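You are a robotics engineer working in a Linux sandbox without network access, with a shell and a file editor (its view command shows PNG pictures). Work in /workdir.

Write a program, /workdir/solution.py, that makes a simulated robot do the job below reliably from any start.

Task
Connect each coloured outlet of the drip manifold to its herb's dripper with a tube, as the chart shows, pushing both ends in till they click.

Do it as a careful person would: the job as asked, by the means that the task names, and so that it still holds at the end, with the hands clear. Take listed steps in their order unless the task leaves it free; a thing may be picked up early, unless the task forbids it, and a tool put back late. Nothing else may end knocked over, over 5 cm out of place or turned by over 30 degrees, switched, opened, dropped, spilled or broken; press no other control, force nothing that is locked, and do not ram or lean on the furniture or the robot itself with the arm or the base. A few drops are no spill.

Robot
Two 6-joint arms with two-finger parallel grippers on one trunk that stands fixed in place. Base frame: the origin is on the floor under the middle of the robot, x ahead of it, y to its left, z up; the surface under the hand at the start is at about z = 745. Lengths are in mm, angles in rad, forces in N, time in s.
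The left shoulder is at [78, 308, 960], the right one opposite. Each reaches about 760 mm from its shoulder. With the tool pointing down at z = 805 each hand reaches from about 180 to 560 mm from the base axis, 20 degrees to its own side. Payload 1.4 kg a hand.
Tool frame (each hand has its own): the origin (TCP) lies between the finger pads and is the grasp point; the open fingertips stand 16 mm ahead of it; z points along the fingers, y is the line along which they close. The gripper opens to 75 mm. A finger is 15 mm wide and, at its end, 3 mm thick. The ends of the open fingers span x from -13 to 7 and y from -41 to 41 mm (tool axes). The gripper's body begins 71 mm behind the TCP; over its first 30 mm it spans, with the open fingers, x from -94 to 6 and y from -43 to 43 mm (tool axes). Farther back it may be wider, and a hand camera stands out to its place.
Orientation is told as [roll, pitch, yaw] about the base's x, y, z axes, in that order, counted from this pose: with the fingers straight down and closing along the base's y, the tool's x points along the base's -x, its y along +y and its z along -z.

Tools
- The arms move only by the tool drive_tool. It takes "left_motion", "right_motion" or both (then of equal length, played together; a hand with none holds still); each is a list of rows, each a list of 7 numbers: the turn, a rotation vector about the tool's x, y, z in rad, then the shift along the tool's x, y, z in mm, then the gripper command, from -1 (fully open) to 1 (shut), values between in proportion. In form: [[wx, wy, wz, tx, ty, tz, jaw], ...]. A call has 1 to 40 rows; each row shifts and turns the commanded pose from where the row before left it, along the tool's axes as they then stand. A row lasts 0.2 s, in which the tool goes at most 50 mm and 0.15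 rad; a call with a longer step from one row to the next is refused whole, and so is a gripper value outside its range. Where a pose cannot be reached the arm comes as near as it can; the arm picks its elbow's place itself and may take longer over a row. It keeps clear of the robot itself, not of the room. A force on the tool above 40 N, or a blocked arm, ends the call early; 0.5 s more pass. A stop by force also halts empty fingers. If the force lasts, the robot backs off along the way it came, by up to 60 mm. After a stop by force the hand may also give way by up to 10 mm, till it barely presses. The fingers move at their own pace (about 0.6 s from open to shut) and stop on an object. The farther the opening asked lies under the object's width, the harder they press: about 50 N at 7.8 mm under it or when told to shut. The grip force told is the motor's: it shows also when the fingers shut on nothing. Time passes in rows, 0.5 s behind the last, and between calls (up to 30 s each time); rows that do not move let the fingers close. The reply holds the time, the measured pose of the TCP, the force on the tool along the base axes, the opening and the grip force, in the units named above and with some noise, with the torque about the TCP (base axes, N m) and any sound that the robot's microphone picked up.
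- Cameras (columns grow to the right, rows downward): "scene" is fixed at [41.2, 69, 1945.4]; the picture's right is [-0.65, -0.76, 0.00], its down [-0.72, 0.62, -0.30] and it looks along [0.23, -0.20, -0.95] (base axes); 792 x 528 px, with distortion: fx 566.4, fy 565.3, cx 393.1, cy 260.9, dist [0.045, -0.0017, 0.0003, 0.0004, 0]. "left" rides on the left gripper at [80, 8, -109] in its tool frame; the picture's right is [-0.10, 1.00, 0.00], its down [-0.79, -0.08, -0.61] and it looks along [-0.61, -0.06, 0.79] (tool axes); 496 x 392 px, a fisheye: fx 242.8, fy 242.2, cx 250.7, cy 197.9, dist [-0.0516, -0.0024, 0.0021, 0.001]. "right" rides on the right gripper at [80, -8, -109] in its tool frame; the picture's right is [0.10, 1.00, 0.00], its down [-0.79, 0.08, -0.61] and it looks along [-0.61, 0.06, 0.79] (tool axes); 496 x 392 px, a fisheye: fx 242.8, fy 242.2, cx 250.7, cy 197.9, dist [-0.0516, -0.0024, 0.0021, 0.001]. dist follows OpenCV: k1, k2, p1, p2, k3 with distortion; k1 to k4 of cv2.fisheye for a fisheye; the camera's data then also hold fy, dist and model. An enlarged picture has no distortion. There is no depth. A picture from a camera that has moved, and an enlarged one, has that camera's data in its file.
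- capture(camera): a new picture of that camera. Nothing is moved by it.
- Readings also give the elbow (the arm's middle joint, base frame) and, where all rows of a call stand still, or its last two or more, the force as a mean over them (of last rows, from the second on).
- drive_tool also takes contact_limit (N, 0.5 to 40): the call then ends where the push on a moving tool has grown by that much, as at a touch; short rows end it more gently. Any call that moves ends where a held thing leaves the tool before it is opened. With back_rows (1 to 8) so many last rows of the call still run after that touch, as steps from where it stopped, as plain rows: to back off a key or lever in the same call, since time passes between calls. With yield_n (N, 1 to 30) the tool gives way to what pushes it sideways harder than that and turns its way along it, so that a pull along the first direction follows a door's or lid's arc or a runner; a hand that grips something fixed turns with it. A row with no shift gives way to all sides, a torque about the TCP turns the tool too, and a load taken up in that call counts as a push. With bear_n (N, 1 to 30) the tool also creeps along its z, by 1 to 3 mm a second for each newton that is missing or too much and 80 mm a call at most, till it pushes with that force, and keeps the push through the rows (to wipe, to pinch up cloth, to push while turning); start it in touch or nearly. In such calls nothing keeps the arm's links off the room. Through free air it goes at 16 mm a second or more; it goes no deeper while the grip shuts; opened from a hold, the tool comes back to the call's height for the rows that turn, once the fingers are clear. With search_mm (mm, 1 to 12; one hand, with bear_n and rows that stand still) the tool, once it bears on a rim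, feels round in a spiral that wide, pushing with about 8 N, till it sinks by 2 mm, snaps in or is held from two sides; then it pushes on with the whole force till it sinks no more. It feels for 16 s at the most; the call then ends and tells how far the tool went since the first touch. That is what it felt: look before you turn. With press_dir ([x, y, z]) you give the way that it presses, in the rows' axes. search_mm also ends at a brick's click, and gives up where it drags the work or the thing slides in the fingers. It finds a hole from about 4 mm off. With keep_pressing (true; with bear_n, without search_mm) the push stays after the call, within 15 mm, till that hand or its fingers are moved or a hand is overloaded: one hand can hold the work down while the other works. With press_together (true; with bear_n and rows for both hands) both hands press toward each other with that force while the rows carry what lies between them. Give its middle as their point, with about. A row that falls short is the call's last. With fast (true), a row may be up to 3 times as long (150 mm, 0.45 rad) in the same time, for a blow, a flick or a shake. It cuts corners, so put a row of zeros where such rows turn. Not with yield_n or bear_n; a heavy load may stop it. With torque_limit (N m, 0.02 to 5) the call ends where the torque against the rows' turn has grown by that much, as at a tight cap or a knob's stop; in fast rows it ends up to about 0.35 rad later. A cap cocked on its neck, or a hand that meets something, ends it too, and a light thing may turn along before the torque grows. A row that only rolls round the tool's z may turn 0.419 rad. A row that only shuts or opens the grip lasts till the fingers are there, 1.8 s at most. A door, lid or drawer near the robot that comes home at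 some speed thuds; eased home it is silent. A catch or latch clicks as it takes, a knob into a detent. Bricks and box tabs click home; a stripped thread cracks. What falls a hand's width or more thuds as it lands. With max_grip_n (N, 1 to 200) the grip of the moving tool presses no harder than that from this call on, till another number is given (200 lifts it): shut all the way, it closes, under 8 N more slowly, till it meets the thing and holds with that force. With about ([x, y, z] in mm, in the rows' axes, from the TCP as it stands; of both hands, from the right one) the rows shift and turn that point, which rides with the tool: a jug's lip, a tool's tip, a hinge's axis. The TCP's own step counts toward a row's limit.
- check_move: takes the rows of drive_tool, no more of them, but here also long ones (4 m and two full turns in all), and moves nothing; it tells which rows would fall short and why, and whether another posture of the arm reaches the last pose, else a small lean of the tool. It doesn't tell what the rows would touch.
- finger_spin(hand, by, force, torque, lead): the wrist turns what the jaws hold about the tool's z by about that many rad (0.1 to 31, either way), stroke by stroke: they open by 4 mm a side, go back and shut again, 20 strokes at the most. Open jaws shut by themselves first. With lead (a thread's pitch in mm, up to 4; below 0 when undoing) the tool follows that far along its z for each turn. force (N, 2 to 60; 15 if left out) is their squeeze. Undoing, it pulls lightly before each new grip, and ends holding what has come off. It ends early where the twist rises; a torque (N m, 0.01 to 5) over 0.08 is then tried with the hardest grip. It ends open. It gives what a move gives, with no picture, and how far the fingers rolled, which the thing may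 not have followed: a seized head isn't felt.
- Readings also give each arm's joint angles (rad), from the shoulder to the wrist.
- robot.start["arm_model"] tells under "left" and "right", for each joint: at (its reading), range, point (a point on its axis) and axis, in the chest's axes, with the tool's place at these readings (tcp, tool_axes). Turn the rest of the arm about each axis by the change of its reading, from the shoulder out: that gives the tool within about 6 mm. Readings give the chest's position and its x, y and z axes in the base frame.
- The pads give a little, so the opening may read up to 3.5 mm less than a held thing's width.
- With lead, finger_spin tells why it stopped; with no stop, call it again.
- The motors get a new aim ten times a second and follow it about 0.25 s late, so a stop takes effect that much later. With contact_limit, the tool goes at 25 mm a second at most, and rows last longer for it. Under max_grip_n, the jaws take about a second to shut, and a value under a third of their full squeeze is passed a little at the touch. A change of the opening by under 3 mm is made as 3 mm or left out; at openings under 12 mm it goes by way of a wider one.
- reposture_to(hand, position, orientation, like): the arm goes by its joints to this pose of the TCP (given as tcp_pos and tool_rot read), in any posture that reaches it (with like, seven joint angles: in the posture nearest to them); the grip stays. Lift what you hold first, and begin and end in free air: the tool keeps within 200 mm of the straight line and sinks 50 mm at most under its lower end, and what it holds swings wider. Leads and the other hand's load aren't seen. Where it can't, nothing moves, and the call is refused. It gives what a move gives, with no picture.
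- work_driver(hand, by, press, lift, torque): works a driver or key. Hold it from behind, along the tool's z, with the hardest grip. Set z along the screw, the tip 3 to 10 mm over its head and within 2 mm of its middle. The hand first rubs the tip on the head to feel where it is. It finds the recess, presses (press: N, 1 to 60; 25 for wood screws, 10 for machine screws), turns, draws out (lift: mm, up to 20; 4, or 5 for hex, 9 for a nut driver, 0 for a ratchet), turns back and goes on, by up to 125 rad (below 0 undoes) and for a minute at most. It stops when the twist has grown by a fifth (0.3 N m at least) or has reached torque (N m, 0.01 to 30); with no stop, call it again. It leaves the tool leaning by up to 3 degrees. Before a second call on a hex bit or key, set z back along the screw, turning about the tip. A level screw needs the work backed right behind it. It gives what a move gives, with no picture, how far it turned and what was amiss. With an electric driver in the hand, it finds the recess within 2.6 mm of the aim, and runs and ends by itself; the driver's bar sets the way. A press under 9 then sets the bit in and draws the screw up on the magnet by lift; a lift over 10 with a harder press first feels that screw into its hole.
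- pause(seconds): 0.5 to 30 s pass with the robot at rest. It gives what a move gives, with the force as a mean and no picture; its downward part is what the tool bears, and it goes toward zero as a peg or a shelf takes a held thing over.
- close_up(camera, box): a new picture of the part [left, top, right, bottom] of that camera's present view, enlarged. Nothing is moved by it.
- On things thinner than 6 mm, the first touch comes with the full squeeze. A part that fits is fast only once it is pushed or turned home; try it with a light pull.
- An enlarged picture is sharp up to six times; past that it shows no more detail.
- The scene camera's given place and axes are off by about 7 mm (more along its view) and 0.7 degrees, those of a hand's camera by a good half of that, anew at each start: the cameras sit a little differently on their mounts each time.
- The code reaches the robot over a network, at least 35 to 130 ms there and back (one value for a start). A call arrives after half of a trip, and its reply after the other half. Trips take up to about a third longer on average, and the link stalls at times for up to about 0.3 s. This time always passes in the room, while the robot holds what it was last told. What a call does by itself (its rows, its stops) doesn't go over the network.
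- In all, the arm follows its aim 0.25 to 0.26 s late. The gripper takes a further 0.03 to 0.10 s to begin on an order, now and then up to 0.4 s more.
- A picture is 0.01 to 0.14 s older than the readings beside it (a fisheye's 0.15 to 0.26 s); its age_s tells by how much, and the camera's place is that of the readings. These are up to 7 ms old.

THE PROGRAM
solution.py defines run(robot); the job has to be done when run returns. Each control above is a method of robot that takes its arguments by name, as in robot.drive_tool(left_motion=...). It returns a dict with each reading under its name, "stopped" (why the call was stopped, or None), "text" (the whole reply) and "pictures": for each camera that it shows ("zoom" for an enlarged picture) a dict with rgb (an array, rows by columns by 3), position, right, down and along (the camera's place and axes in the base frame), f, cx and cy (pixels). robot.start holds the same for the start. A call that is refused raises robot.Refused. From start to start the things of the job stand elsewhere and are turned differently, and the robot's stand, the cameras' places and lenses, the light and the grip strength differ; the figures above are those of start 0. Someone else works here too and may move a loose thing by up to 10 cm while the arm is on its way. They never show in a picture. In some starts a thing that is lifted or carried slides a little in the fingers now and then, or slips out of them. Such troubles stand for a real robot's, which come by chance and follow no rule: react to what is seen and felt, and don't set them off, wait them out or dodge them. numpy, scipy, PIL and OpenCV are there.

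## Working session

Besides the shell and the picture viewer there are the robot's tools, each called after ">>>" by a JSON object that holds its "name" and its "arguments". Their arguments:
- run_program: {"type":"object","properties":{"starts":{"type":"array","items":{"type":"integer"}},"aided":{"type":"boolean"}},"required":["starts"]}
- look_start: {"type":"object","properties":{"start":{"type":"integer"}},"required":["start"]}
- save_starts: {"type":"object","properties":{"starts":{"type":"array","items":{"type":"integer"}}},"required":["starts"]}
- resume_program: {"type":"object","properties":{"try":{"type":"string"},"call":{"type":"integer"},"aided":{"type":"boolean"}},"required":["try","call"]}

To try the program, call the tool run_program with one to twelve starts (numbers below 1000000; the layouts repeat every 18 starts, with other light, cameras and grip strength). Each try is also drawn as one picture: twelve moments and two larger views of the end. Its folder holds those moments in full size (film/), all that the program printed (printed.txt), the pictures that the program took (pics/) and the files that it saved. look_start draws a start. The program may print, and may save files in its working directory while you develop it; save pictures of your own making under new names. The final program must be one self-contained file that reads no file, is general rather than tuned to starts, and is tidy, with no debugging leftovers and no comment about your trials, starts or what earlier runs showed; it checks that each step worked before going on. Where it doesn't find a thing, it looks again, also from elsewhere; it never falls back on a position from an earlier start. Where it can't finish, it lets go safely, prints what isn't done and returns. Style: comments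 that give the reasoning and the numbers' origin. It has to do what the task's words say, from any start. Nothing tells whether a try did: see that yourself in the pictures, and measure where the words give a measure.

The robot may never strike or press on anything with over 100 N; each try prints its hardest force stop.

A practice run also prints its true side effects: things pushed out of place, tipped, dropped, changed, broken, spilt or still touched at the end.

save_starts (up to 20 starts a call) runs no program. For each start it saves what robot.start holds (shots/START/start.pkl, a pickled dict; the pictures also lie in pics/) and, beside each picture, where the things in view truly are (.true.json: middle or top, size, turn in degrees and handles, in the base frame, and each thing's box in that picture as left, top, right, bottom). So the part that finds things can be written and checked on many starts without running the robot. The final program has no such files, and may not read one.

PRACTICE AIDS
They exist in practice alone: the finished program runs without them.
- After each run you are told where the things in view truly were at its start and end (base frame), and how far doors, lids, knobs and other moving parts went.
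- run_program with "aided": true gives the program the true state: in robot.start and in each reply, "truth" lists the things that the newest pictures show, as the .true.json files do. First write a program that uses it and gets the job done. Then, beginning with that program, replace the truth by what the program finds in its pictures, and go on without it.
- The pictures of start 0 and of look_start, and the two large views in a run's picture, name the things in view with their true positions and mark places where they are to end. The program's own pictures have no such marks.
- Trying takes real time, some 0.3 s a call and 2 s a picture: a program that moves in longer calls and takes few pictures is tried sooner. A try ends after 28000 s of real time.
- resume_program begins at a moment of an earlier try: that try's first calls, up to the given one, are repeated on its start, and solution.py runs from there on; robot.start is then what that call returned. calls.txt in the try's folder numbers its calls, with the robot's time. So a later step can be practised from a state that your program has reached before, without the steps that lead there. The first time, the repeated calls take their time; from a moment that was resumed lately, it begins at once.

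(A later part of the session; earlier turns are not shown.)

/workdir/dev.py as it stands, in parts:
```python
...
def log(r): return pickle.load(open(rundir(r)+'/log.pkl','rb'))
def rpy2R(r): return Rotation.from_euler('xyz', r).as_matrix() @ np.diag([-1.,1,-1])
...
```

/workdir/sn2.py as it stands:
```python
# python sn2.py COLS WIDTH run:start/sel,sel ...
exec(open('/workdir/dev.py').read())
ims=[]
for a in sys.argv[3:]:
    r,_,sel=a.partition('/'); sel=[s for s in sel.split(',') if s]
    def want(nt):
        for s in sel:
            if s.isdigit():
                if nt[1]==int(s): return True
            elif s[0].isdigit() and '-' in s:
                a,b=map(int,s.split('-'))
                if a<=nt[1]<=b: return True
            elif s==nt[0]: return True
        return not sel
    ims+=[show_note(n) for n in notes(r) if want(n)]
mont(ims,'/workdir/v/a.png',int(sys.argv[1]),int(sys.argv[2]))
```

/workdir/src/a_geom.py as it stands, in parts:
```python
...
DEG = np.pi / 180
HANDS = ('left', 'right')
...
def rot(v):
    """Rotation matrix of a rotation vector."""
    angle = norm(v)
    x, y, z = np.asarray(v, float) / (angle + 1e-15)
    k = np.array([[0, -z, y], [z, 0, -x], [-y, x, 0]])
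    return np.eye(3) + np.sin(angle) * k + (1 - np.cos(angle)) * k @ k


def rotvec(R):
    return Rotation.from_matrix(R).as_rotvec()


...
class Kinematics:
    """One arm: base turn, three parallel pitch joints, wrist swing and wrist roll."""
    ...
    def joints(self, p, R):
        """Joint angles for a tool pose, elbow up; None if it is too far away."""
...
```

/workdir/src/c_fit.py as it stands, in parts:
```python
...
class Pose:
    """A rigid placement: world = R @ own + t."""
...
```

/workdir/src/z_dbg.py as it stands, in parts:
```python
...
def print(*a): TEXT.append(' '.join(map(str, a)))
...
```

View /workdir/v/a.png

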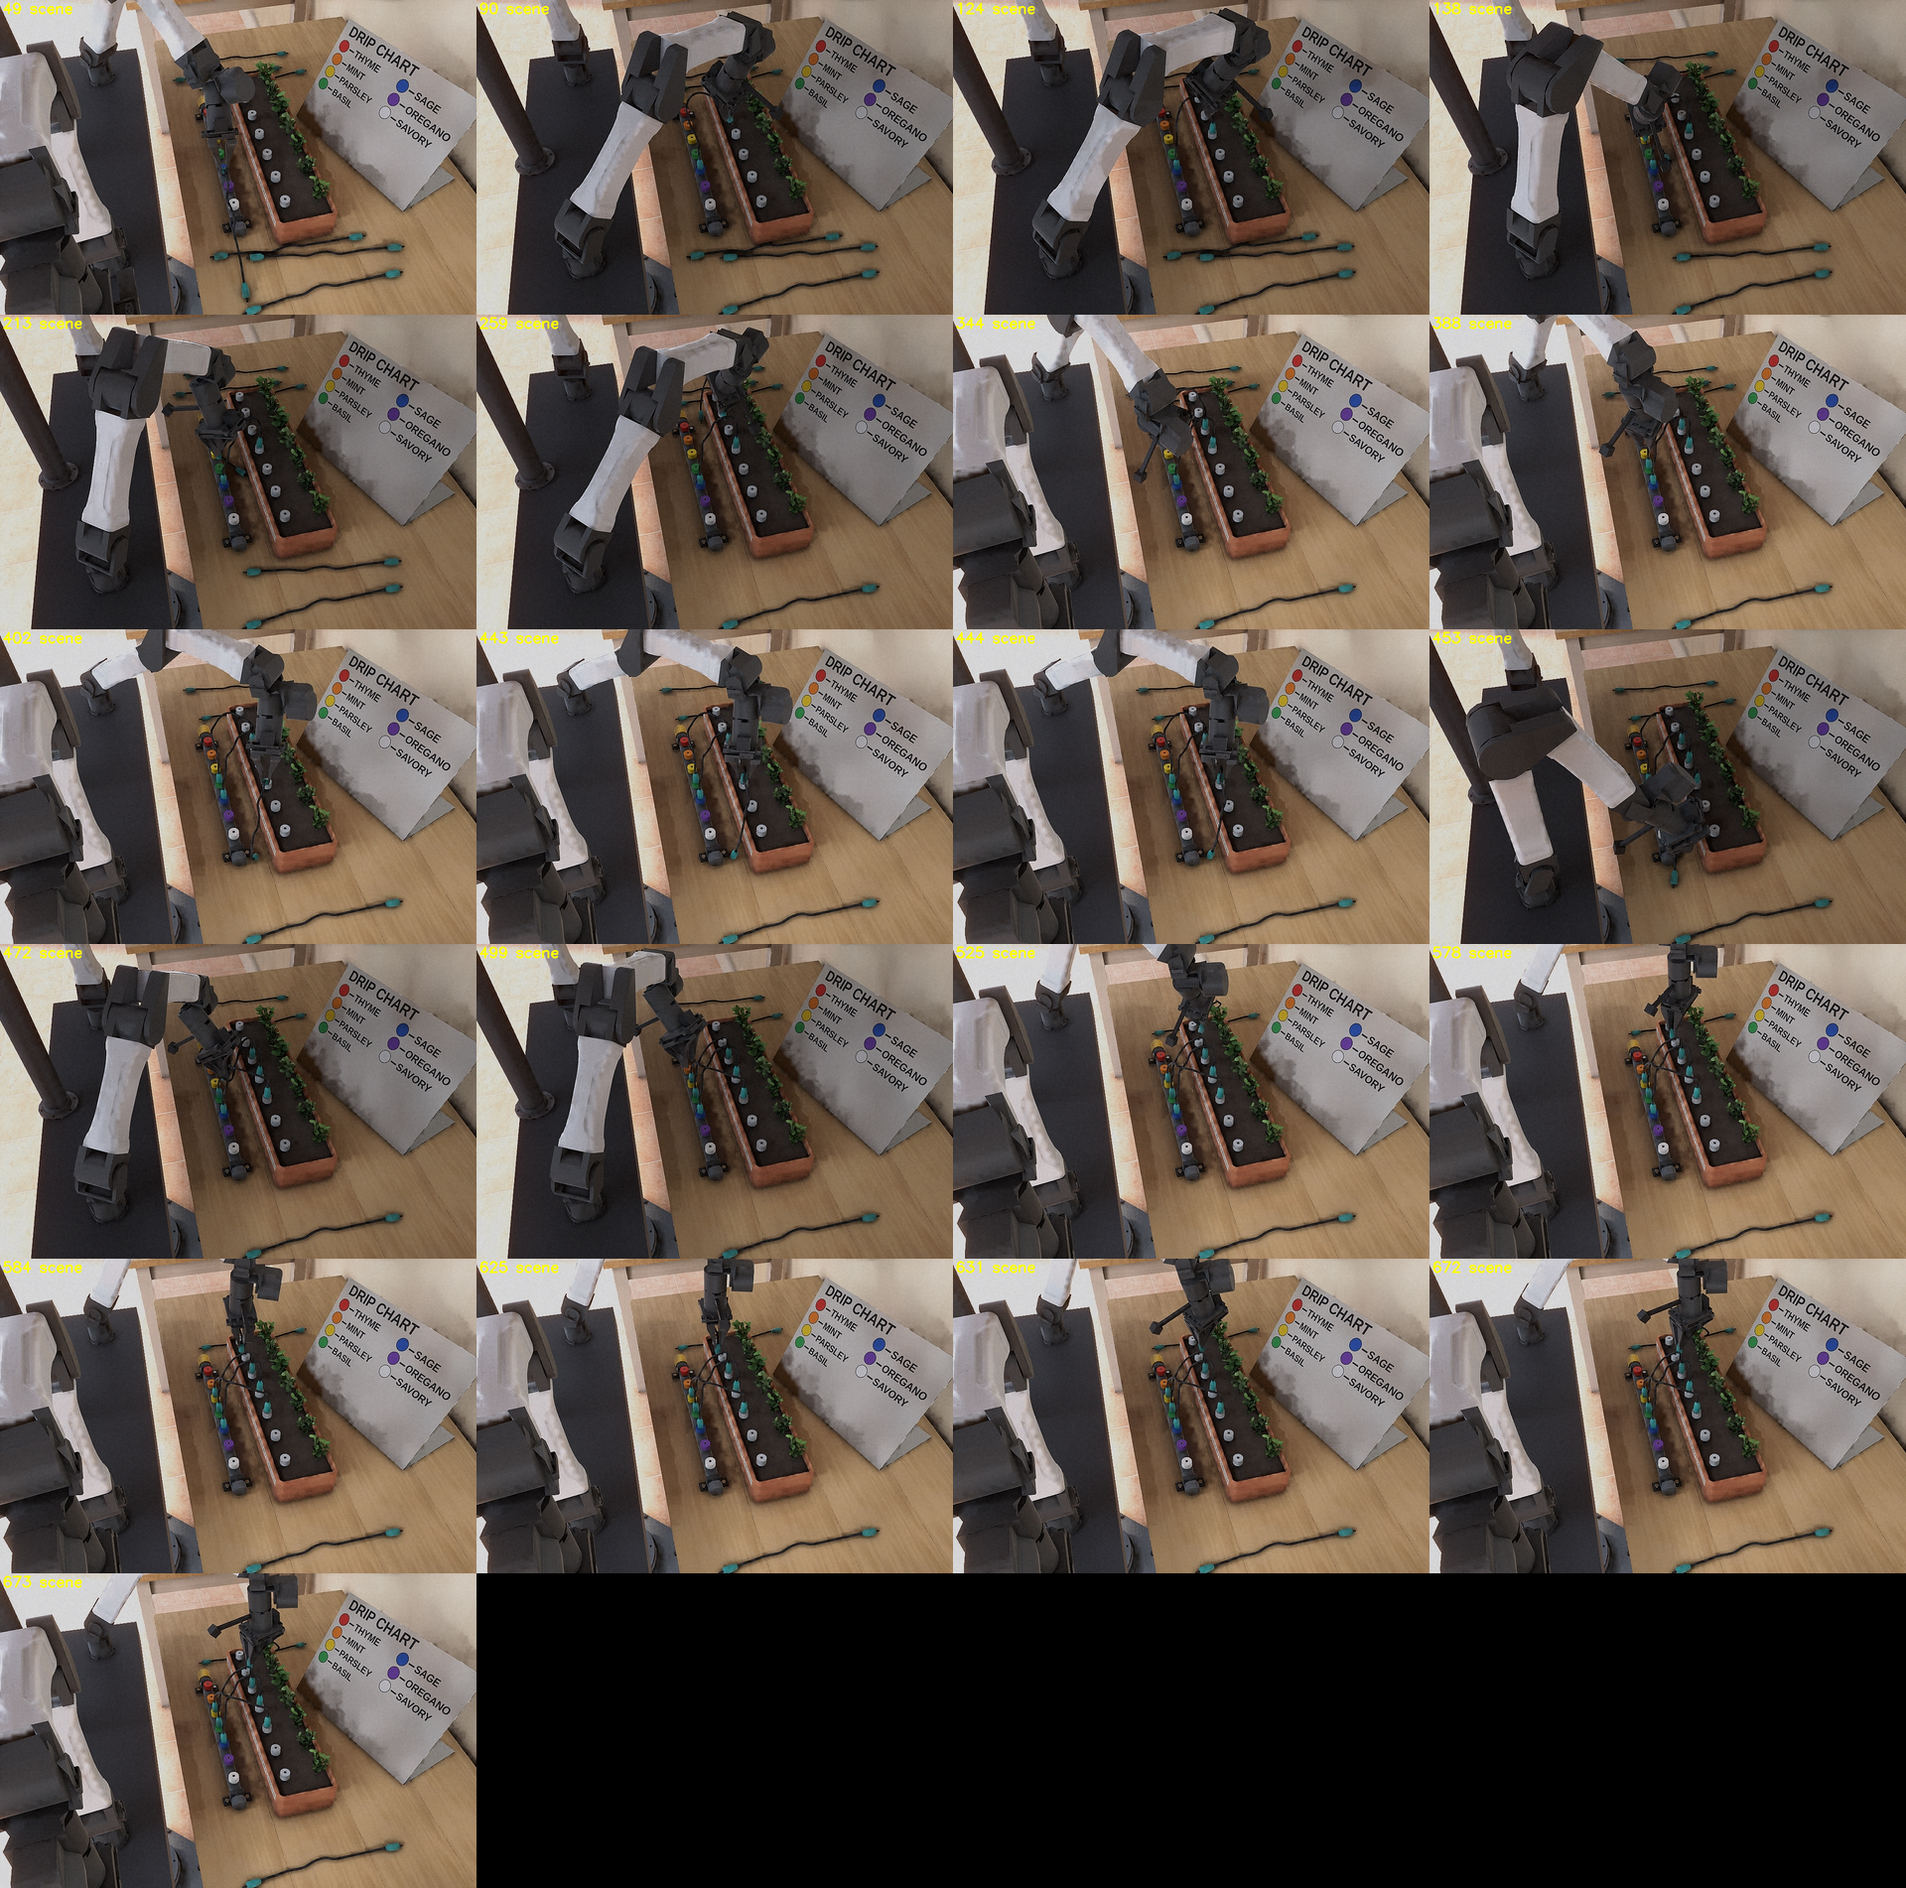

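```bash
cd /workdir; python - <<'E'
exec(open('dev.py').read())
L=log('28:2')
for i in range(515,580):
    name,k,r=L[i]
    if name=='drive_tool':
        print(i,len(k.get('left_motion',[])),r['left_tcp_pos'],r['left_tool_rot'],r['left_wrist_force'],np.round(r['left_joint angles'],2), r.get('heard',''))
print([t for t in L[560][2].get('truth',[])][:30])
E
python sn2.py 4 400 28:2/520-560
```

```text
515 2 [327.5, 497.2, 761.5] [0.063, 0.222, -0.089] [0.5, 0.8, -0.9] [-0.48  0.78  0.    1.72  0.8   1.74 -0.56] 
516 2 [328.7, 498.2, 763.4] [0.065, 0.218, -0.087] [-0.2, -0.4, -0.7] [-0.48  0.78  0.    1.71  0.8   1.74 -0.56] 
517 2 [328.7, 498.3, 763.5] [0.065, 0.218, -0.087] [0.0, -0.3, 0.3] [-0.48  0.78  0.    1.71  0.8   1.74 -0.56] 
518 3 [330.5, 500.0, 761.0] [0.063, 0.208, -0.084] [-0.9, -1.4, 0.3] [-0.48  0.78  0.    1.71  0.79  1.74 -0.56] 
520 1 [330.0, 498.5, 760.6] [0.052, 0.208, -0.086] [0.5, 0.0, 1.0] [-0.49  0.78  0.    1.71  0.79  1.73 -0.56] 
521 4 [329.9, 498.8, 793.2] [0.058, 0.206, -0.084] [1.4, 0.3, -1.1] [-0.48  0.71  0.    1.69  0.89  1.73 -0.56] 
523 23 [472.4, 251.6, 1096.4] [-0.45, -0.391, 1.379] [0.0, 0.6, 0.8] [0.15 0.21 0.   1.2  1.23 1.9  1.35] 
524 17 [447.4, 159.2, 888.5] [-0.11, -0.698, 0.931] [-0.6, 0.2, 0.3] [0.52 0.41 0.   1.75 0.74 2.24 1.33] 
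528 3 [457.8, 167.2, 875.4] [-0.114, -0.7, 0.929] [-0.6, -1.3, 0.3] [0.49 0.44 0.   1.77 0.66 2.23 1.28] 
529 2 [456.2, 169.4, 873.5] [-0.096, -0.7, 0.918] [-0.8, 0.7, 0.5] [0.48 0.44 0.   1.77 0.67 2.23 1.28] 
530 2 [456.6, 170.1, 874.1] [-0.098, -0.698, 0.923] [-0.8, 0.6, -0.6] [0.48 0.44 0.   1.77 0.67 2.23 1.28] 
531 3 [456.4, 169.1, 862.1] [-0.091, -0.698, 0.916] [-0.9, -0.6, 0.6] [0.48 0.46 0.   1.79 0.64 2.24 1.28] 
532 1 [457.1, 169.7, 862.0] [-0.094, -0.702, 0.922] [0.2, -0.7, 0.9] [0.48 0.46 0.   1.79 0.64 2.24 1.28] 
533 8 [440.7, 153.8, 868.1] [-0.089, -0.686, 0.916] [0.3, 4.7, -0.4] [0.54 0.44 0.   1.79 0.7  2.23 1.35] 
534 4 [433.2, 146.8, 871.6] [-0.093, -0.718, 0.93] [1.9, 2.2, -0.4] [0.58 0.44 0.   1.78 0.74 2.28 1.41] 
535 3 [431.3, 144.5, 872.2] [-0.089, -0.712, 0.923] [2.2, 4.0, 0.2] [0.58 0.44 0.   1.78 0.75 2.27 1.41] 
536 2 [428.9, 141.6, 871.8] [-0.084, -0.707, 0.909] [2.9, 2.0, 1.3] [0.59 0.44 0.   1.78 0.75 2.26 1.4 ] 
537 1 [428.7, 141.6, 871.7] [-0.084, -0.705, 0.914] [2.5, 2.6, 0.2] [0.59 0.44 0.   1.78 0.75 2.26 1.41] 
538 6 [424.6, 148.6, 873.5] [-0.085, -0.707, 0.918] [0.0, -0.5, -1.5] [0.58 0.41 0.   1.82 0.74 2.26 1.4 ] 
540 6 [432.5, 153.3, 884.9] [-0.049, -0.166, 0.876] [-5.5, 2.0, -1.8] [0.33 0.5  0.   1.56 0.98 1.71 1.2 ] 
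542 3 [430.9, 151.1, 880.0] [-0.044, -0.15, 0.866] [-0.1, 1.6, 2.6] [0.33 0.51 0.   1.57 0.97 1.69 1.19] 
543 2 [431.0, 151.3, 879.8] [-0.046, -0.143, 0.869] [-1.7, 1.9, 1.3] [0.33 0.51 0.   1.57 0.97 1.69 1.19] 
544 2 [430.9, 151.0, 879.7] [-0.046, -0.143, 0.869] [-0.2, 2.0, 4.0] [0.33 0.51 0.   1.57 0.97 1.69 1.19] 
545 8 [430.7, 150.8, 877.8] [-0.042, -0.138, 0.868] [-2.3, 2.4, 12.5] [0.33 0.52 0.   1.57 0.97 1.68 1.19] 
547 4 [430.5, 151.2, 879.6] [-0.051, -0.143, 0.869] [1.3, 0.7, 5.0] [0.33 0.5  0.   1.58 0.96 1.68 1.19] 
548 3 [430.9, 150.4, 879.1] [-0.042, -0.137, 0.871] [-2.1, 3.7, 5.3] [0.33 0.52 0.   1.56 0.98 1.68 1.19] 
549 2 [430.9, 150.2, 879.1] [-0.042, -0.137, 0.871] [-1.0, 3.3, 5.3] [0.33 0.52 0.   1.56 0.98 1.68 1.19] 
550 2 [430.9, 150.2, 879.0] [-0.042, -0.137, 0.871] [-3.1, 3.7, 4.8] [0.33 0.52 0.   1.56 0.98 1.68 1.19] 
551 8 [430.8, 150.0, 877.5] [-0.037, -0.136, 0.868] [-0.9, 3.2, 15.3] [0.33 0.52 0.   1.56 0.98 1.68 1.19] 
553 4 [430.4, 150.6, 879.5] [-0.047, -0.143, 0.874] [2.5, 1.6, 5.8] [0.33 0.51 0.   1.57 0.97 1.69 1.2 ] 
554 3 [431.0, 150.3, 879.0] [-0.039, -0.129, 0.867] [-3.5, 3.9, 3.9] [0.33 0.52 0.   1.55 0.98 1.68 1.18] 
555 2 [431.0, 150.2, 879.0] [-0.039, -0.129, 0.867] [-2.4, 3.7, 5.9] [0.33 0.52 0.   1.55 0.98 1.68 1.18] 
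556 2 [431.2, 150.0, 879.0] [-0.033, -0.127, 0.866] [-2.0, 4.6, 5.8] [0.33 0.53 0.   1.54 0.99 1.68 1.19] 
557 8 [431.2, 150.0, 877.3] [-0.03, -0.125, 0.868] [0.3, 3.7, 15.0] [0.33 0.53 0.   1.54 0.99 1.68 1.19] 
559 4 [430.9, 150.5, 879.1] [-0.033, -0.131, 0.871] [0.1, 2.7, 4.7] [0.33 0.52 0.   1.54 0.99 1.68 1.19] 
560 3 [431.2, 150.1, 878.8] [-0.033, -0.129, 0.871] [-2.5, 3.7, 6.1] [0.33 0.53 0.   1.54 0.99 1.68 1.19] 
561 2 [431.4, 150.0, 878.7] [-0.03, -0.129, 0.871] [-2.0, 3.4, 4.1] [0.33 0.53 0.   1.54 1.   1.68 1.19] 
562 2 [431.4, 150.2, 878.6] [-0.031, -0.128, 0.866] [-1.6, 2.7, 6.6] [0.33 0.53 0.   1.54 1.   1.68 1.19] 
563 8 [431.0, 149.9, 877.1] [-0.028, -0.124, 0.866] [-1.7, 3.7, 14.8] [0.33 0.54 0.   1.54 1.   1.68 1.19] 
565 4 [430.8, 150.4, 879.4] [-0.033, -0.131, 0.867] [1.6, 1.4, 5.6] [0.33 0.52 0.   1.55 0.99 1.68 1.19] 
566 3 [431.3, 150.3, 878.8] [-0.03, -0.115, 0.867] [-2.2, 4.1, 6.2] [0.32 0.54 0.   1.53 1.   1.66 1.18] 
567 2 [431.5, 149.9, 879.1] [-0.033, -0.115, 0.867] [1.7, 3.2, 8.1] [0.32 0.54 0.   1.53 1.   1.66 1.18] 
568 2 [431.4, 150.0, 879.0] [-0.031, -0.115, 0.867] [0.6, 3.6, 8.0] [0.32 0.54 0.   1.53 1.   1.66 1.18] 
569 8 [430.9, 149.8, 877.2] [-0.029, -0.119, 0.864] [-1.2, 4.0, 15.5] [0.32 0.54 0.   1.54 1.   1.67 1.18] 
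571 4 [430.7, 150.1, 879.3] [-0.03, -0.127, 0.864] [2.4, 2.0, 5.3] [0.33 0.53 0.   1.54 1.   1.68 1.18] 
572 3 [431.2, 150.0, 878.7] [-0.031, -0.12, 0.866] [-4.0, 4.1, 5.7] [0.32 0.53 0.   1.54 1.   1.67 1.18] 
573 2 [431.2, 150.0, 878.7] [-0.031, -0.12, 0.866] [-3.2, 3.3, 5.8] [0.32 0.53 0.   1.54 1.   1.67 1.18] 
574 2 [431.2, 150.2, 878.7] [-0.032, -0.119, 0.866] [-2.6, 3.3, 6.3] [0.32 0.53 0.   1.54 1.   1.67 1.18] 
575 8 [431.1, 150.3, 876.9] [-0.028, -0.108, 0.861] [-2.8, 4.6, 14.4] [0.32 0.54 0.   1.53 1.   1.66 1.18] 
577 4 [430.9, 150.7, 879.2] [-0.037, -0.114, 0.861] [2.5, 2.8, 5.9] [0.32 0.53 0.   1.54 0.99 1.66 1.18] 
579 1 [430.9, 150.7, 879.2] [-0.037, -0.114, 0.861] [2.4, 2.9, 6.6] [0.32 0.53 0.   1.54 0.99 1.66 1.18] 
[{'name': 'drip tube', 'centre': [506.0, 333.0, 749.0], 'corners': [[647.0, 340.0, 752.0], [647.0, 340.0, 752.0], [366.0, 326.0, 752.0], [366.0, 326.0, 752.0]], 'top_z': 753.0}, {'name': 'tube connector', 'centre': [347.0, 325.0, 752.0], 'size': [14.0, 14.0, 40.0], 'yaw': -87.0, 'tilt': 90, 'foot_top_z': [745.0, 759.0]}, {'name': 'tube connector', 'centre': [666.0, 341.0, 752.0], 'size': [14.0, 14.0, 40.0], 'yaw': -87.0, 'tilt': 90, 'foot_top_z': [745.0, 759.0]}, {'name': 'drip tube', 'centre': [376.0, 72.0, 854.0], 'corners': [[435.0, 74.0, 880.0], [399.0, 121.0, 860.0], [329.0, 0.0, 832.0], [329.0, 0.0, 832.0]], 'top_z': 900.0}, {'name': 'tube connector', 'centre': [435.0, 74.0, 855.0], 'size': [14.0, 14.0, 40.0], 'yaw': 7.0, 'tilt': 1, 'foot_top_z': [835.0, 875.0]}, {'name': 'tube connector', 'centre': [330.0, 0.0, 807.0], 'size': [14.0, 14.0, 40.0], 'yaw': 143.0, 'tilt': 0, 'foot_top_z': [787.0, 827.0]}, {'name': 'drip tube', 'centre': [380.0, -7.0, 889.0], 'corners': [[439.0, 6.0, 909.0], [415.0, 38.0, 912.0], [329.0, -56.0, 832.0], [331.0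, -60.0, 862.0]], 'top_z': 919.0}, {'name': 'tube connector', 'centre': [330.0, -56.0, 807.0], 'size': [14.0, 14.0, 40.0], 'yaw': -173.0, 'tilt': 1, 'foot_top_z': [787.0, 827.0]}, {'name': 'tube connector', 'centre': [436.0, 0.0, 855.0], 'size': [14.0, 14.0, 40.0], 'yaw': -149.0, 'tilt': 2, 'foot_top_z': [835.0, 876.0]}, {'name': 'drip tube', 'centre': [144.0, -227.0, 7.0], 'corners': [[255.0, -196.0, 7.0], [258.0, -172.0, 7.0], [6.0, -249.0, 7.0], [6.0, -249.0, 7.0]], 'top_z': 13.0}, {'name': 'tube connector', 'centre': [258.0, -153.0, 7.0], 'size': [14.0, 14.0, 40.0], 'yaw': -4.0, 'tilt': 90, 'foot_top_z': [0.0, 14.0]}, {'name': 'tube connector', 'centre': [-13.0, -250.0, 7.0], 'size': [14.0, 14.0, 40.0], 'yaw': 92.0, 'tilt': 90, 'foot_top_z': [-1.0, 15.0]}, {'name': 'drip tube', 'centre': [367.0, -24.0, 899.0], 'corners': [[435.0, -74.0, 880.0], [330.0, 56.0, 832.0], [330.0, 56.0, 832.0], [409.0, -82.0, 922.0]], 'top_z': 931.0}, {'name': 'tube connector', 'centre': [435.0, -74.0, 855.0], 'size': [14.0, 14.0, 40.0], 'yaw': 166.0, 'tilt': 1, 'foot_top_z': [835.0, 875.0]}, {'name': 'tube connector', 'centre': [330.0, 56.0, 807.0], 'size': [14.0, 14.0, 40.0], 'yaw': 39.0, 'tilt': 1, 'foot_top_z': [787.0, 827.0]}, {'name': 'drip tube', 'centre': [470.0, -401.0, 749.0], 'corners': [[611.0, -405.0, 752.0], [611.0, -405.0, 752.0], [330.0, -411.0, 752.0], [330.0, -411.0, 752.0]], 'top_z': 753.0}]
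```

View /workdir/v/a.png

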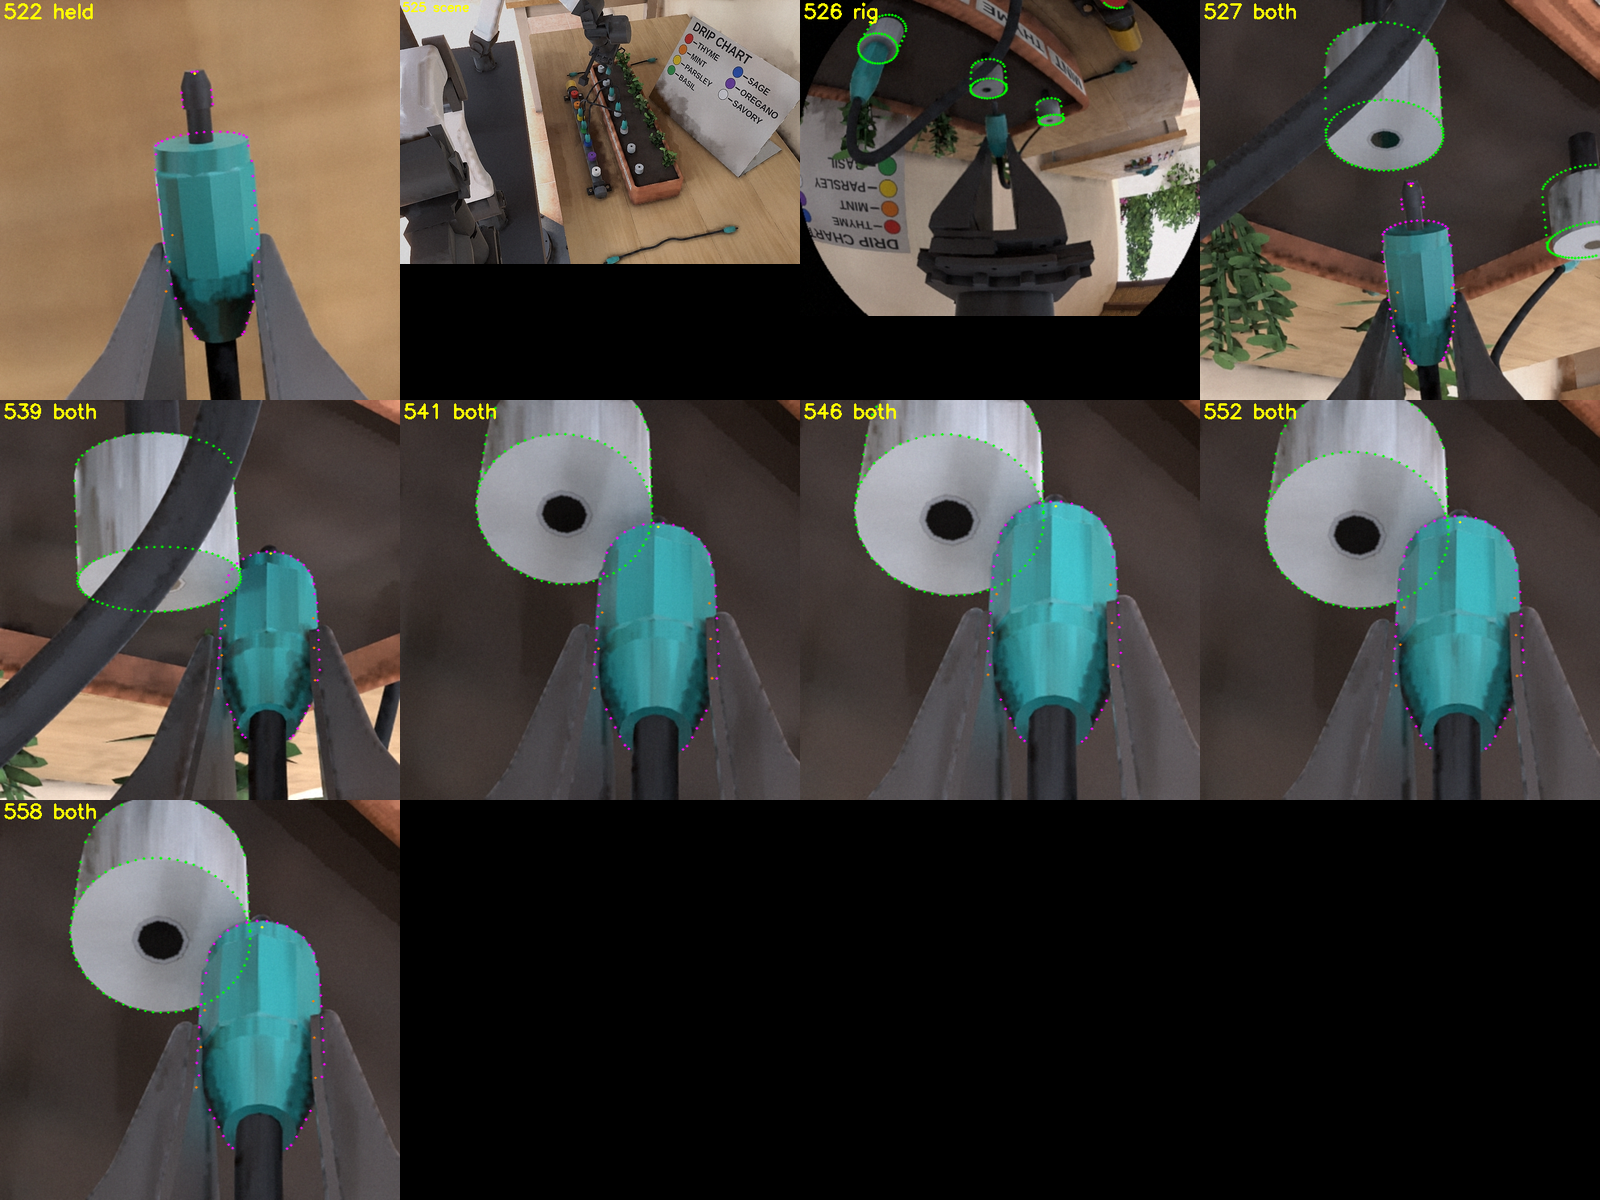

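```bash
cd /workdir; cat > t17.py <<'E'
exec(open('dev.py').read())
L=log(sys.argv[1]); hand=sys.argv[2]; a,b=int(sys.argv[3]),int(sys.argv[4])
st=L[0][2]; kin=Kinematics(st,hand)
rd=lambda r: Pose(np.array(r[hand+'_tcp_pos']),rpy2R(r[hand+'_tool_rot']))
aim=rd(st); pure=rd(st)
for i,(name,k,r) in enumerate(L):
    if name=='drive_tool' and hand+'_motion' in k:
        for row in k[hand+'_motion']:
            s=Pose(np.array(row[3:6]),rot(row[:3])); aim=aim@s; pure=pure@s
        m=rd(r)
        odd=r['stopped'] or 'out of reach' in r['text']
        if a<=i<=b or odd:
            qa=kin.joints(aim.t,aim.R)
            print(i,len(k[hand+'_motion']),'aim',(aim.t-m.t).round(1),(rotvec(aim.R@m.R.T)/DEG).round(1),'pure',(pure.t-m.t).round(1),(rotvec(pure.R@m.R.T)/DEG).round(1),'q',None if qa is None else (qa/DEG).round(0),r[hand+'_wrist_force'],r['stopped'] or '', 'OOR'*('out of reach' in r['text']))
        if odd: aim=m
print(kin.low/DEG,kin.high/DEG)
E
python t17.py 28:2 left 432 450; python t17.py 28:2 left 497 525; python - <<'E'
exec(open('/workdir/dev.py').read())
L=log('28:2')
print(L[442][2]['text']); print(L[442][1])
E
```

```text
432 6 aim [-1.1  0.3  1.7] [-0.1  0.2  0. ] pure [-1.1  0.3  1.7] [-0.1  0.2  0. ] q [ 43.  58.  40.  69.  68. -65.] [3.4, -3.7, 1.4]  
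433 2 aim [-2.6 -3.4  4.3] [-0.9  0.1 -0.2] pure [-2.6 -3.4  4.3] [-0.9  0.1 -0.2] q [ 43.  57.  40.  68.  68. -65.] [-2.8, 2.8, -2.3]  
434 2 aim [-3.5 -3.6  4.7] [-1.   0.4 -0.1] pure [-3.5 -3.6  4.7] [-1.   0.4 -0.1] q [ 43.  57.  40.  68.  67. -65.] [1.7, -1.8, -0.1]  
435 2 aim [-3.9 -3.6  5.6] [-1.1  0.5 -0.1] pure [-3.9 -3.6  5.6] [-1.1  0.5 -0.1] q [ 43.  57.  40.  68.  67. -65.] [1.6, -1.9, -0.2]  
436 11 aim [-10.5   7.9 -25.1] [3.3 3.3 0.2] pure [-10.5   7.9 -25.1] [3.3 3.3 0.2] q [ 43.  59.  43.  68.  68. -65.] [-0.9, 2.0, 4.2]  
438 7 aim [-24.1  28.5 -59.3] [9.2 7.2 0.6] pure [-24.1  28.5 -59.3] [9.2 7.2 0.6] q [ 43.  62.  46.  70.  69. -65.] [-0.3, 0.7, 11.7]  
439 5 aim [-36.5  46.7 -80.3] [14.2 10.1  0.8] pure [-36.5  46.7 -80.3] [14.2 10.1  0.8] q [ 43.  63.  50.  70.  71. -66.] [0.8, -2.3, 18.6]  
440 10 aim [ -6.4   3.8 -14.5] [2.  1.9 0.3] pure [ -6.4   3.8 -14.5] [2.  1.9 0.3] q [ 43.  57.  45.  65.  68. -65.] [-4.6, 4.5, 0.1]  
442 1 aim [ -7.6   3.1 -15.8] [2.2 2.1 0.2] pure [ -7.6   3.1 -15.8] [2.2 2.1 0.2] q [ 43.  57.  45.  65.  68. -65.] [0.9, 0.2, 0.2]  OOR
445 1 aim [0. 0. 0.] [0. 0. 0.] pure [ -7.6   3.1 -15.8] [2.2 2.1 0.2] q [ 43.  56.  45.  64.  68. -66.] [-0.7, -0.1, 0.2]  
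446 6 aim [ 6.4 -5.4 18.6] [-0.6 -0.2 -0.1] pure [ 1.1 -4.7  2.9] [1.6 1.9 0.1] q [ 43.  47.  48.  64.  67. -66.] [-2.2, 0.9, -1.3]  
447 31 aim [ 4.9 -6.7 15.4] [-0.1  0.2  0.6] pure [  2.3 -11.9  34.1] [2.1 2.2 0.8] q [-82. -14.  99.  81.  90.   1.] [0.5, 0.8, 0.8]  
[-148.  -88.    2.  -88.    2. -118.] [173. 118. 175.  88. 178. 118.]
442 1 aim [ -7.6   3.1 -15.8] [2.2 2.1 0.2] pure [ -7.6   3.1 -15.8] [2.2 2.1 0.2] q [ 43.  57.  45.  65.  68. -65.] [0.9, 0.2, 0.2]  OOR
501 19 aim [ 7.4 -6.2 11.7] [ 0.   0.5 -0. ] pure [-4.1 -1.3 21.7] [2.2 2.5 0.2] q [-26.  45.  89.  62. 103. -30.] [-0.6, 0.4, 0.4]  
503 2 aim [ 7.1 -6.4 14. ] [ 0.2 -0.3  0.1] pure [-5.6 -0.2 23.8] [2.4 1.8 0.3] q [-27.  43.  97.  49.  99. -32.] [4.1, 1.2, -1.2]  
505 2 aim [ 9.6 -4.8 18. ] [ 0.3 -0.2  0.1] pure [-2.8  1.2 27.9] [2.5 1.9 0.2] q [-27.  43.  95.  51. 100. -31.] [0.0, -0.1, 0.1]  
506 2 aim [ 8.4 -4.6 17. ] [ 0.1 -0.5  0.1] pure [-4.   1.3 26.7] [2.3 1.5 0.3] q [-27.  43.  95.  51. 100. -31.] [3.5, 2.3, -2.6]  
507 2 aim [ 8.  -2.8 17.7] [ 0.4 -0.5 -0.2] pure [-4.3  3.  27.5] [ 2.6  1.6 -0. ] q [-27.  43.  95.  51. 100. -31.] [0.3, -1.0, -1.5]  
508 4 aim [ 3.8 -5.8  9.2] [-0.   0.8 -0.3] pure [-9.2  0.7 19.1] [ 2.2  2.9 -0.1] q [-27.  45.  96.  48. 100. -31.] [-0.2, -0.3, 6.2]  
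510 2 aim [ 5.9 -5.1 13.9] [ 0.3  0.4 -0.2] pure [-6.8  1.1 23.6] [2.5 2.4 0. ] q [-26.  45.  94.  51. 101. -31.] [-2.1, -0.6, 1.0]  
511 2 aim [ 5.6 -4.6 16.3] [ 0.5  0.1 -0.2] pure [-7.   1.4 26. ] [ 2.7  2.2 -0. ] q [-26.  45.  94.  51. 101. -31.] [0.9, 1.0, -0.1]  
512 2 aim [ 5.3 -5.  16. ] [ 0.1  0.1 -0.1] pure [-7.3  1.1 25.8] [2.3 2.1 0.1] q [-26.  45.  94.  51. 101. -30.] [0.9, 1.1, -1.0]  
513 3 aim [ 5.5 -4.1 10.3] [-0.2  0.  -0. ] pure [-7.4  2.3 20. ] [1.9 2.1 0.1] q [-26.  46.  94.  50. 100. -31.] [-2.3, -0.8, 2.8]  
515 2 aim [ 7.6 -2.4 18.3] [-0.  -0.7  0.2] pure [-5.   3.7 28. ] [2.2 1.3 0.4] q [-27.  43.  97.  49.  99. -31.] [0.5, 0.8, -0.9]  
516 2 aim [ 7.9 -2.  18.7] [-0.1 -0.8  0.2] pure [-4.6  4.  28.5] [2.1 1.3 0.4] q [-27.  43.  96.  49.  99. -31.] [-0.2, -0.4, -0.7]  
517 2 aim [ 7.7 -1.8 18.6] [-0.1 -0.8  0.3] pure [-4.8  4.3 28.4] [2.  1.2 0.5] q [-27.  43.  96.  49.  99. -31.] [0.0, -0.3, 0.3]  
518 3 aim [ 4.6 -3.7 11.2] [-0.3  0.2  0.2] pure [-8.3  2.7 21. ] [1.9 2.2 0.4] q [-27.  44.  96.  48.  99. -31.] [-0.9, -1.4, 0.3]  
520 1 aim [ 5.1 -2.2 11.6] [0.4 0.1 0.2] pure [-7.8  4.2 21.4] [2.5 2.2 0.3] q [-27.  44.  96.  48.  99. -31.] [0.5, 0.0, 1.0]  
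521 4 aim [ 4.9 -2.9 18.5] [ 0.7 -0.   0.1] pure [-6.5  2.  28.3] [2.8 2.  0.3] q [-27.  39.  95.  54. 100. -31.] [1.4, 0.3, -1.1]  
523 23 aim [ 7.6 -6.  16. ] [ 0.1 -0.3  0.1] pure [  7.4 -11.7  10.7] [2.3 1.7 0.2] q [  9.  16.  60.  76. 110.  78.] [0.0, 0.6, 0.8]  
524 17 aim [ 5.  -3.5 11.7] [ 0.7  0.2 -0.1] pure [-2.5 -1.3  4.3] [2.9 2.3 0.1] q [ 30.  24.  96.  46. 129.  76.] [-0.6, 0.2, 0.3]  
[-148.  -88.    2.  -88.    2. -118.] [173. 118. 175.  88. 178. 118.]
time: 664.2
left_tcp_pos: [434.3, -82.3, 881.2]
left_tool_rot: [0.091, -0.454, -1.965]
left_wrist_force: [0.9, 0.2, 0.2]
left_mean force: [0.1, -0.11, -0.36]
left_torque: [-0.01, 0.02, -0.01]
left_gripper_width: 25.6
left_gripper_force: 0.0
left_joint angles: [0.747, 0.972, 0.0, 0.791, 1.121, 1.183, -1.145]
left_elbow: [235.1, 138.0, 1109.0]
left hand out of reach, approached as far as the arm can: row 1 (row 1: the arm can't take that pose from this posture; short by 0.0 mm and 0.052 rad)
right_tcp_pos: [86.8, -496.0, 1045.8]
right_tool_rot: [0.021, -0.208, -1.505]
right_wrist_force: [-0.4, -0.3, -0.2]
right_mean force: [0.19, -0.28, -0.25]
right_torque: [-0.01, -0.03, 0.0]
right_gripper_width: 25.6
right_gripper_force: 0.0
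right_joint angles: [-1.456, -0.267, 0.0, 1.775, 1.424, 1.56, 0.047]
right_elbow: [54.1, -251.0, 1215.1]
left joints allow a turn about the tool's z of: [0.873, -0.524]
chest position: [-0.0, 0.2, 960.1]
chest axes: [[1.0, 0.0, 0.0], [0.0, 1.0, 0.0], [0.0, 0.0, 1.0]]
{'left_motion': [[0.0, 0.0, 0.0, 0.0, 0.0, 0.0, 0.30666666666666664]]}
```

```bash
cd /workdir; cat > t18.py <<'E'
exec(open('dev.py').read())
for run in sys.argv[1:]:
  L=log(run)
  for hand in HANDS:
    st=L[0][2]; kin=Kinematics(st,hand)
    rd=lambda r: Pose(np.array(r[hand+'_tcp_pos']),rpy2R(r[hand+'_tool_rot']))
    aim=rd(st); H=[]; jaw=-1
    for i,(name,k,r) in enumerate(L):
        if name=='drive_tool' and hand+'_motion' in k:
            for row in k[hand+'_motion']: aim=aim@Pose(np.array(row[3:6]),rot(row[:3]))
            m=rd(r); odd=r['stopped'] or 'out of reach' in r['text']
            H.append((i,len(k[hand+'_motion']),row[6],(aim.t-m.t).round(1),(rotvec(aim.R@m.R.T)/DEG).round(1),r[hand+'_wrist_force'],r[hand+'_gripper_width'],'ODD' if odd else ''))
            if odd: aim=m
    for j in range(1,len(H)-2):
        if H[j-1][2]==1 and H[j][2]<1 or H[j][-1]:
            print(run,hand)
            for h in H[j-1:j+3]: print('   ',*h)
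E
python t18.py 28:2 28:6
```

```text
28:2 left
    70 8 1.0 [ -4.8   3.3 -12.9] [ 1.2  1.7 -0. ] [-0.8, -0.3, 2.5] 12.6 
    72 1 0.30666666666666664 [ -3.2   2.5 -11.2] [ 1.1  1.3 -0.1] [-0.7, 0.7, 1.2] 25.6 
    73 7 0.30666666666666664 [-0.3 -2.3  1.2] [-0.2  0.   0. ] [3.3, -3.0, 1.0] 25.6 
    74 30 0.30666666666666664 [-2.1 -2.6 -0.1] [-0.1  0.1  0.3] [0.0, 2.0, 2.7] 25.6 
28:2 left
    384 7 1.0 [-3.6  1.3 -8.7] [ 0.4  1.4 -0.2] [-1.5, 2.8, 2.3] 12.6 
    386 1 0.30666666666666664 [-2.4  1.1 -6. ] [ 0.4  0.9 -0.2] [-0.6, 0.2, 2.0] 25.6 
    387 6 0.30666666666666664 [-0.6 -1.8  4.2] [-0.4 -0.4 -0. ] [-1.4, 2.9, -1.4] 25.6 
    389 21 0.09333333333333338 [-2.2 -1.4 -3.3] [-0.2  0.5  0.2] [-0.5, 0.8, 1.5] 33.5 
28:2 left
    440 10 1.0 [ -6.4   3.8 -14.5] [2.  1.9 0.3] [-4.6, 4.5, 0.1] 12.6 
    442 1 0.30666666666666664 [ -7.6   3.1 -15.8] [2.2 2.1 0.2] [0.9, 0.2, 0.2] 25.6 ODD
    445 1 0.30666666666666664 [0. 0. 0.] [0. 0. 0.] [-0.7, -0.1, 0.2] 25.6 
    446 6 0.30666666666666664 [ 6.4 -5.4 18.6] [-0.6 -0.2 -0.1] [-2.2, 0.9, -1.3] 25.6 
28:2 right
    120 8 1.0 [ -2.8  -3.5 -10.8] [-1.3  0.7 -0.2] [-0.4, 0.5, 1.8] 13.0 
    122 1 0.30666666666666664 [-2.4 -3.1 -7.4] [-1.1  0.4 -0.2] [-1.2, 0.0, 1.2] 25.9 
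    123 6 0.30666666666666664 [-2.4 -0.2  3.3] [ 0.4 -0.5  0.1] [-1.0, -0.5, -1.0] 25.9 
    125 28 0.3866666666666667 [-2.6  0.2 -2.5] [ 0.1  0.5 -0.2] [-3.7, 0.7, 1.6] 22.7 
28:2 right
    164 8 1.0 [ -6.9  -7.8 -10.6] [-2.3  0.9 -0.6] [1.8, 1.1, 2.9] 12.6 
    166 1 0.30666666666666664 [-4.8 -5.8 -8. ] [-1.7  0.6 -0.4] [-0.6, -0.6, -0.1] 25.6 
    167 7 0.30666666666666664 [-1.2  0.2  3.2] [ 0.5 -0.3  0.1] [1.8, 1.0, -1.0] 25.6 
    168 28 0.30666666666666664 [-4.2  1.7 -1.3] [ 0.   0.2 -0.4] [0.5, -0.8, 0.4] 25.6 
28:2 right
    217 23 1.0 [-2.7  1.1 -0.8] [ 0.1  0.2 -0. ] [0.2, 0.0, 0.8] 12.6 
    218 1 0.30666666666666664 [-2.4  0.8 -0.8] [ 0.1  0.2 -0.2] [-0.4, -0.5, 0.6] 25.6 
    219 6 0.30666666666666664 [-0.2 -0.4  2.5] [ 0.  -0.6 -0.1] [0.5, -0.3, -0.6] 25.6 
    220 1 0.30666666666666664 [-0.2 -0.4  2.5] [ 0.  -0.6 -0.1] [-0.4, 0.2, -1.2] 25.6 
28:2 right
    313 10 1.0 [ -4.9  -6.3 -12.1] [-1.8  1.2 -0.2] [-3.7, -2.8, 3.1] 12.6 
    315 1 0.30666666666666664 [ -4.5  -6.1 -11.5] [-1.8  1.2 -0.1] [-1.9, -0.7, 1.1] 25.6 
    316 7 0.30666666666666664 [-3.7 -1.5 -1. ] [-0.4  0.2 -0.1] [0.6, 0.4, 0.0] 25.6 
    317 31 0.30666666666666664 [-4.9  1.4  1.4] [-0.  -0.2 -0.5] [-0.4, 0.0, 0.3] 25.6 
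28:2 right
    495 8 1.0 [-5.9 -1.7 -8.1] [-0.8  1.3  0.2] [-0.2, 0.2, 2.9] 12.6 
    497 1 0.30666666666666664 [-3.7 -1.  -6.8] [-0.6  1.  -0. ] [1.2, 2.0, 2.4] 25.6 
    498 6 0.30666666666666664 [-0.9  2.8  4.7] [ 0.6 -0.7 -0.2] [0.8, -0.3, 0.1] 25.6 
    500 29 0.30666666666666664 [-3.3  2.7  1.4] [-0.1 -0.3  0.1] [1.8, -2.8, 2.8] 25.6 
28:6 left
    67 8 1.0 [ -0.8   4.  -11.8] [0.8 1.3 0.1] [-0.1, -0.8, 4.4] 12.6 
    69 1 0.30666666666666664 [ 0.2  3.5 -7.7] [0.6 0.8 0.2] [-0.1, 0.1, 1.7] 25.5 
    70 7 0.30666666666666664 [ 0.3 -0.4  5.3] [-0.1 -0.6 -0.1] [2.2, -2.0, 1.0] 25.5 
    71 31 0.30666666666666664 [-0.8 -2.3 -0.1] [-0.1  0.1  0.3] [0.0, 0.8, 1.3] 25.5 
28:6 left
    160 7 1.0 [-2.2  2.6 -7.3] [1.  0.7 0.2] [1.2, 0.9, 2.5] 12.6 
    162 1 0.30666666666666664 [-1.2  2.2 -5.1] [0.8 0.4 0.1] [-0.7, 0.4, 1.0] 25.5 
    163 7 0.30666666666666664 [-0.7 -0.7  2.9] [-0.  -0.2 -0. ] [4.0, -4.6, 0.4] 25.5 
    164 26 -1.0 [ 1.8  0.1 -2.5] [0.5 0.1 0.2] [-0.4, 1.2, -0.8] 74.7 
28:6 left
    287 10 1.0 [ -4.    7.9 -12.5] [2.3 1.5 0.5] [-1.5, 1.9, 3.1] 12.6 
    289 1 0.30666666666666664 [ -3.7   6.9 -10.1] [1.6 1.5 0.3] [-0.9, 0.7, 1.5] 25.5 
    290 7 0.30666666666666664 [ 1.9 -0.   5.4] [-0.1 -0.4  0.1] [-0.8, 0.0, -0.1] 25.5 
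    291 27 0.30666666666666664 [-1.1 -1.4  0.8] [-0.3 -0.2  0.4] [0.0, -0.7, -1.5] 25.5 
28:6 left
    421 9 1.0 [-1.5  3.3 -8.6] [1.2 1.4 0.3] [-6.0, -0.1, 0.8] 12.6 
    423 1 0.30666666666666664 [-0.8  3.2 -6.5] [1.  0.9 0.3] [-1.1, 0.0, 0.4] 25.5 
    424 7 0.30666666666666664 [ 2.5 -1.1  6.2] [-0.2 -0.5 -0.2] [-1.6, 0.4, -0.8] 25.5 
    426 28 0.30666666666666664 [ 2.6 -0.2  1.4] [-0.1  0.2  0.4] [1.6, 1.5, 0.1] 25.5 
28:6 right
    185 24 1.0 [-1.4 -1.2 -3. ] [-0.3  0.3  0.1] [-0.7, 0.5, 0.3] 12.6 
    186 1 0.30666666666666664 [-0.4 -0.9 -1.5] [0.1 0.1 0. ] [-0.4, -0.1, -0.1] 25.5 
    187 6 0.30666666666666664 [ 0.1 -0.3  1. ] [ 0.2 -0.2 -0.2] [0.7, 0.8, -0.3] 25.5 
    188 30 0.30666666666666664 [-0.9 -0.4 -1. ] [ 0.1 -0.3 -0.6] [0.9, -1.3, 2.4] 25.5 
28:6 right
    339 8 1.0 [ -6.2  -6.6 -12.2] [-1.6  1.8 -0.3] [-1.0, -0.9, 3.1] 12.6 
    341 1 0.30666666666666664 [-3.6 -3.  -3.9] [-0.7  0.8  0. ] [-3.7, -2.4, 0.9] 25.5 
    342 6 0.30666666666666664 [ 0.3 -0.1  6. ] [ 0.7 -0.6 -0. ] [-0.3, -0.2, -1.1] 25.5 
    343 29 0.30666666666666664 [-1.4 -0.1 -0.8] [ 0.1  0.1 -0.5] [1.1, -0.6, 0.4] 25.5 
28:6 right
    620 22 1.0 [-2.2 -1.  -4.9] [ 0.5  0.6 -0.3] [1.4, -1.4, 4.5] 12.6 
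    621 1 0.30666666666666664 [ 1.7 -0.8 -0.9] [ 0.3 -0.6 -0.2] [-0.4, 0.0, 0.8] 25.5 
    622 6 0.30666666666666664 [ 0.6 -0.8  3.6] [ 0.5 -0.4 -0.1] [0.0, -0.7, -1.5] 25.5 
    623 1 0.30666666666666664 [ 0.6 -0.8  3.6] [ 0.5 -0.4 -0.1] [-0.1, -0.3, -0.7] 25.5 
```

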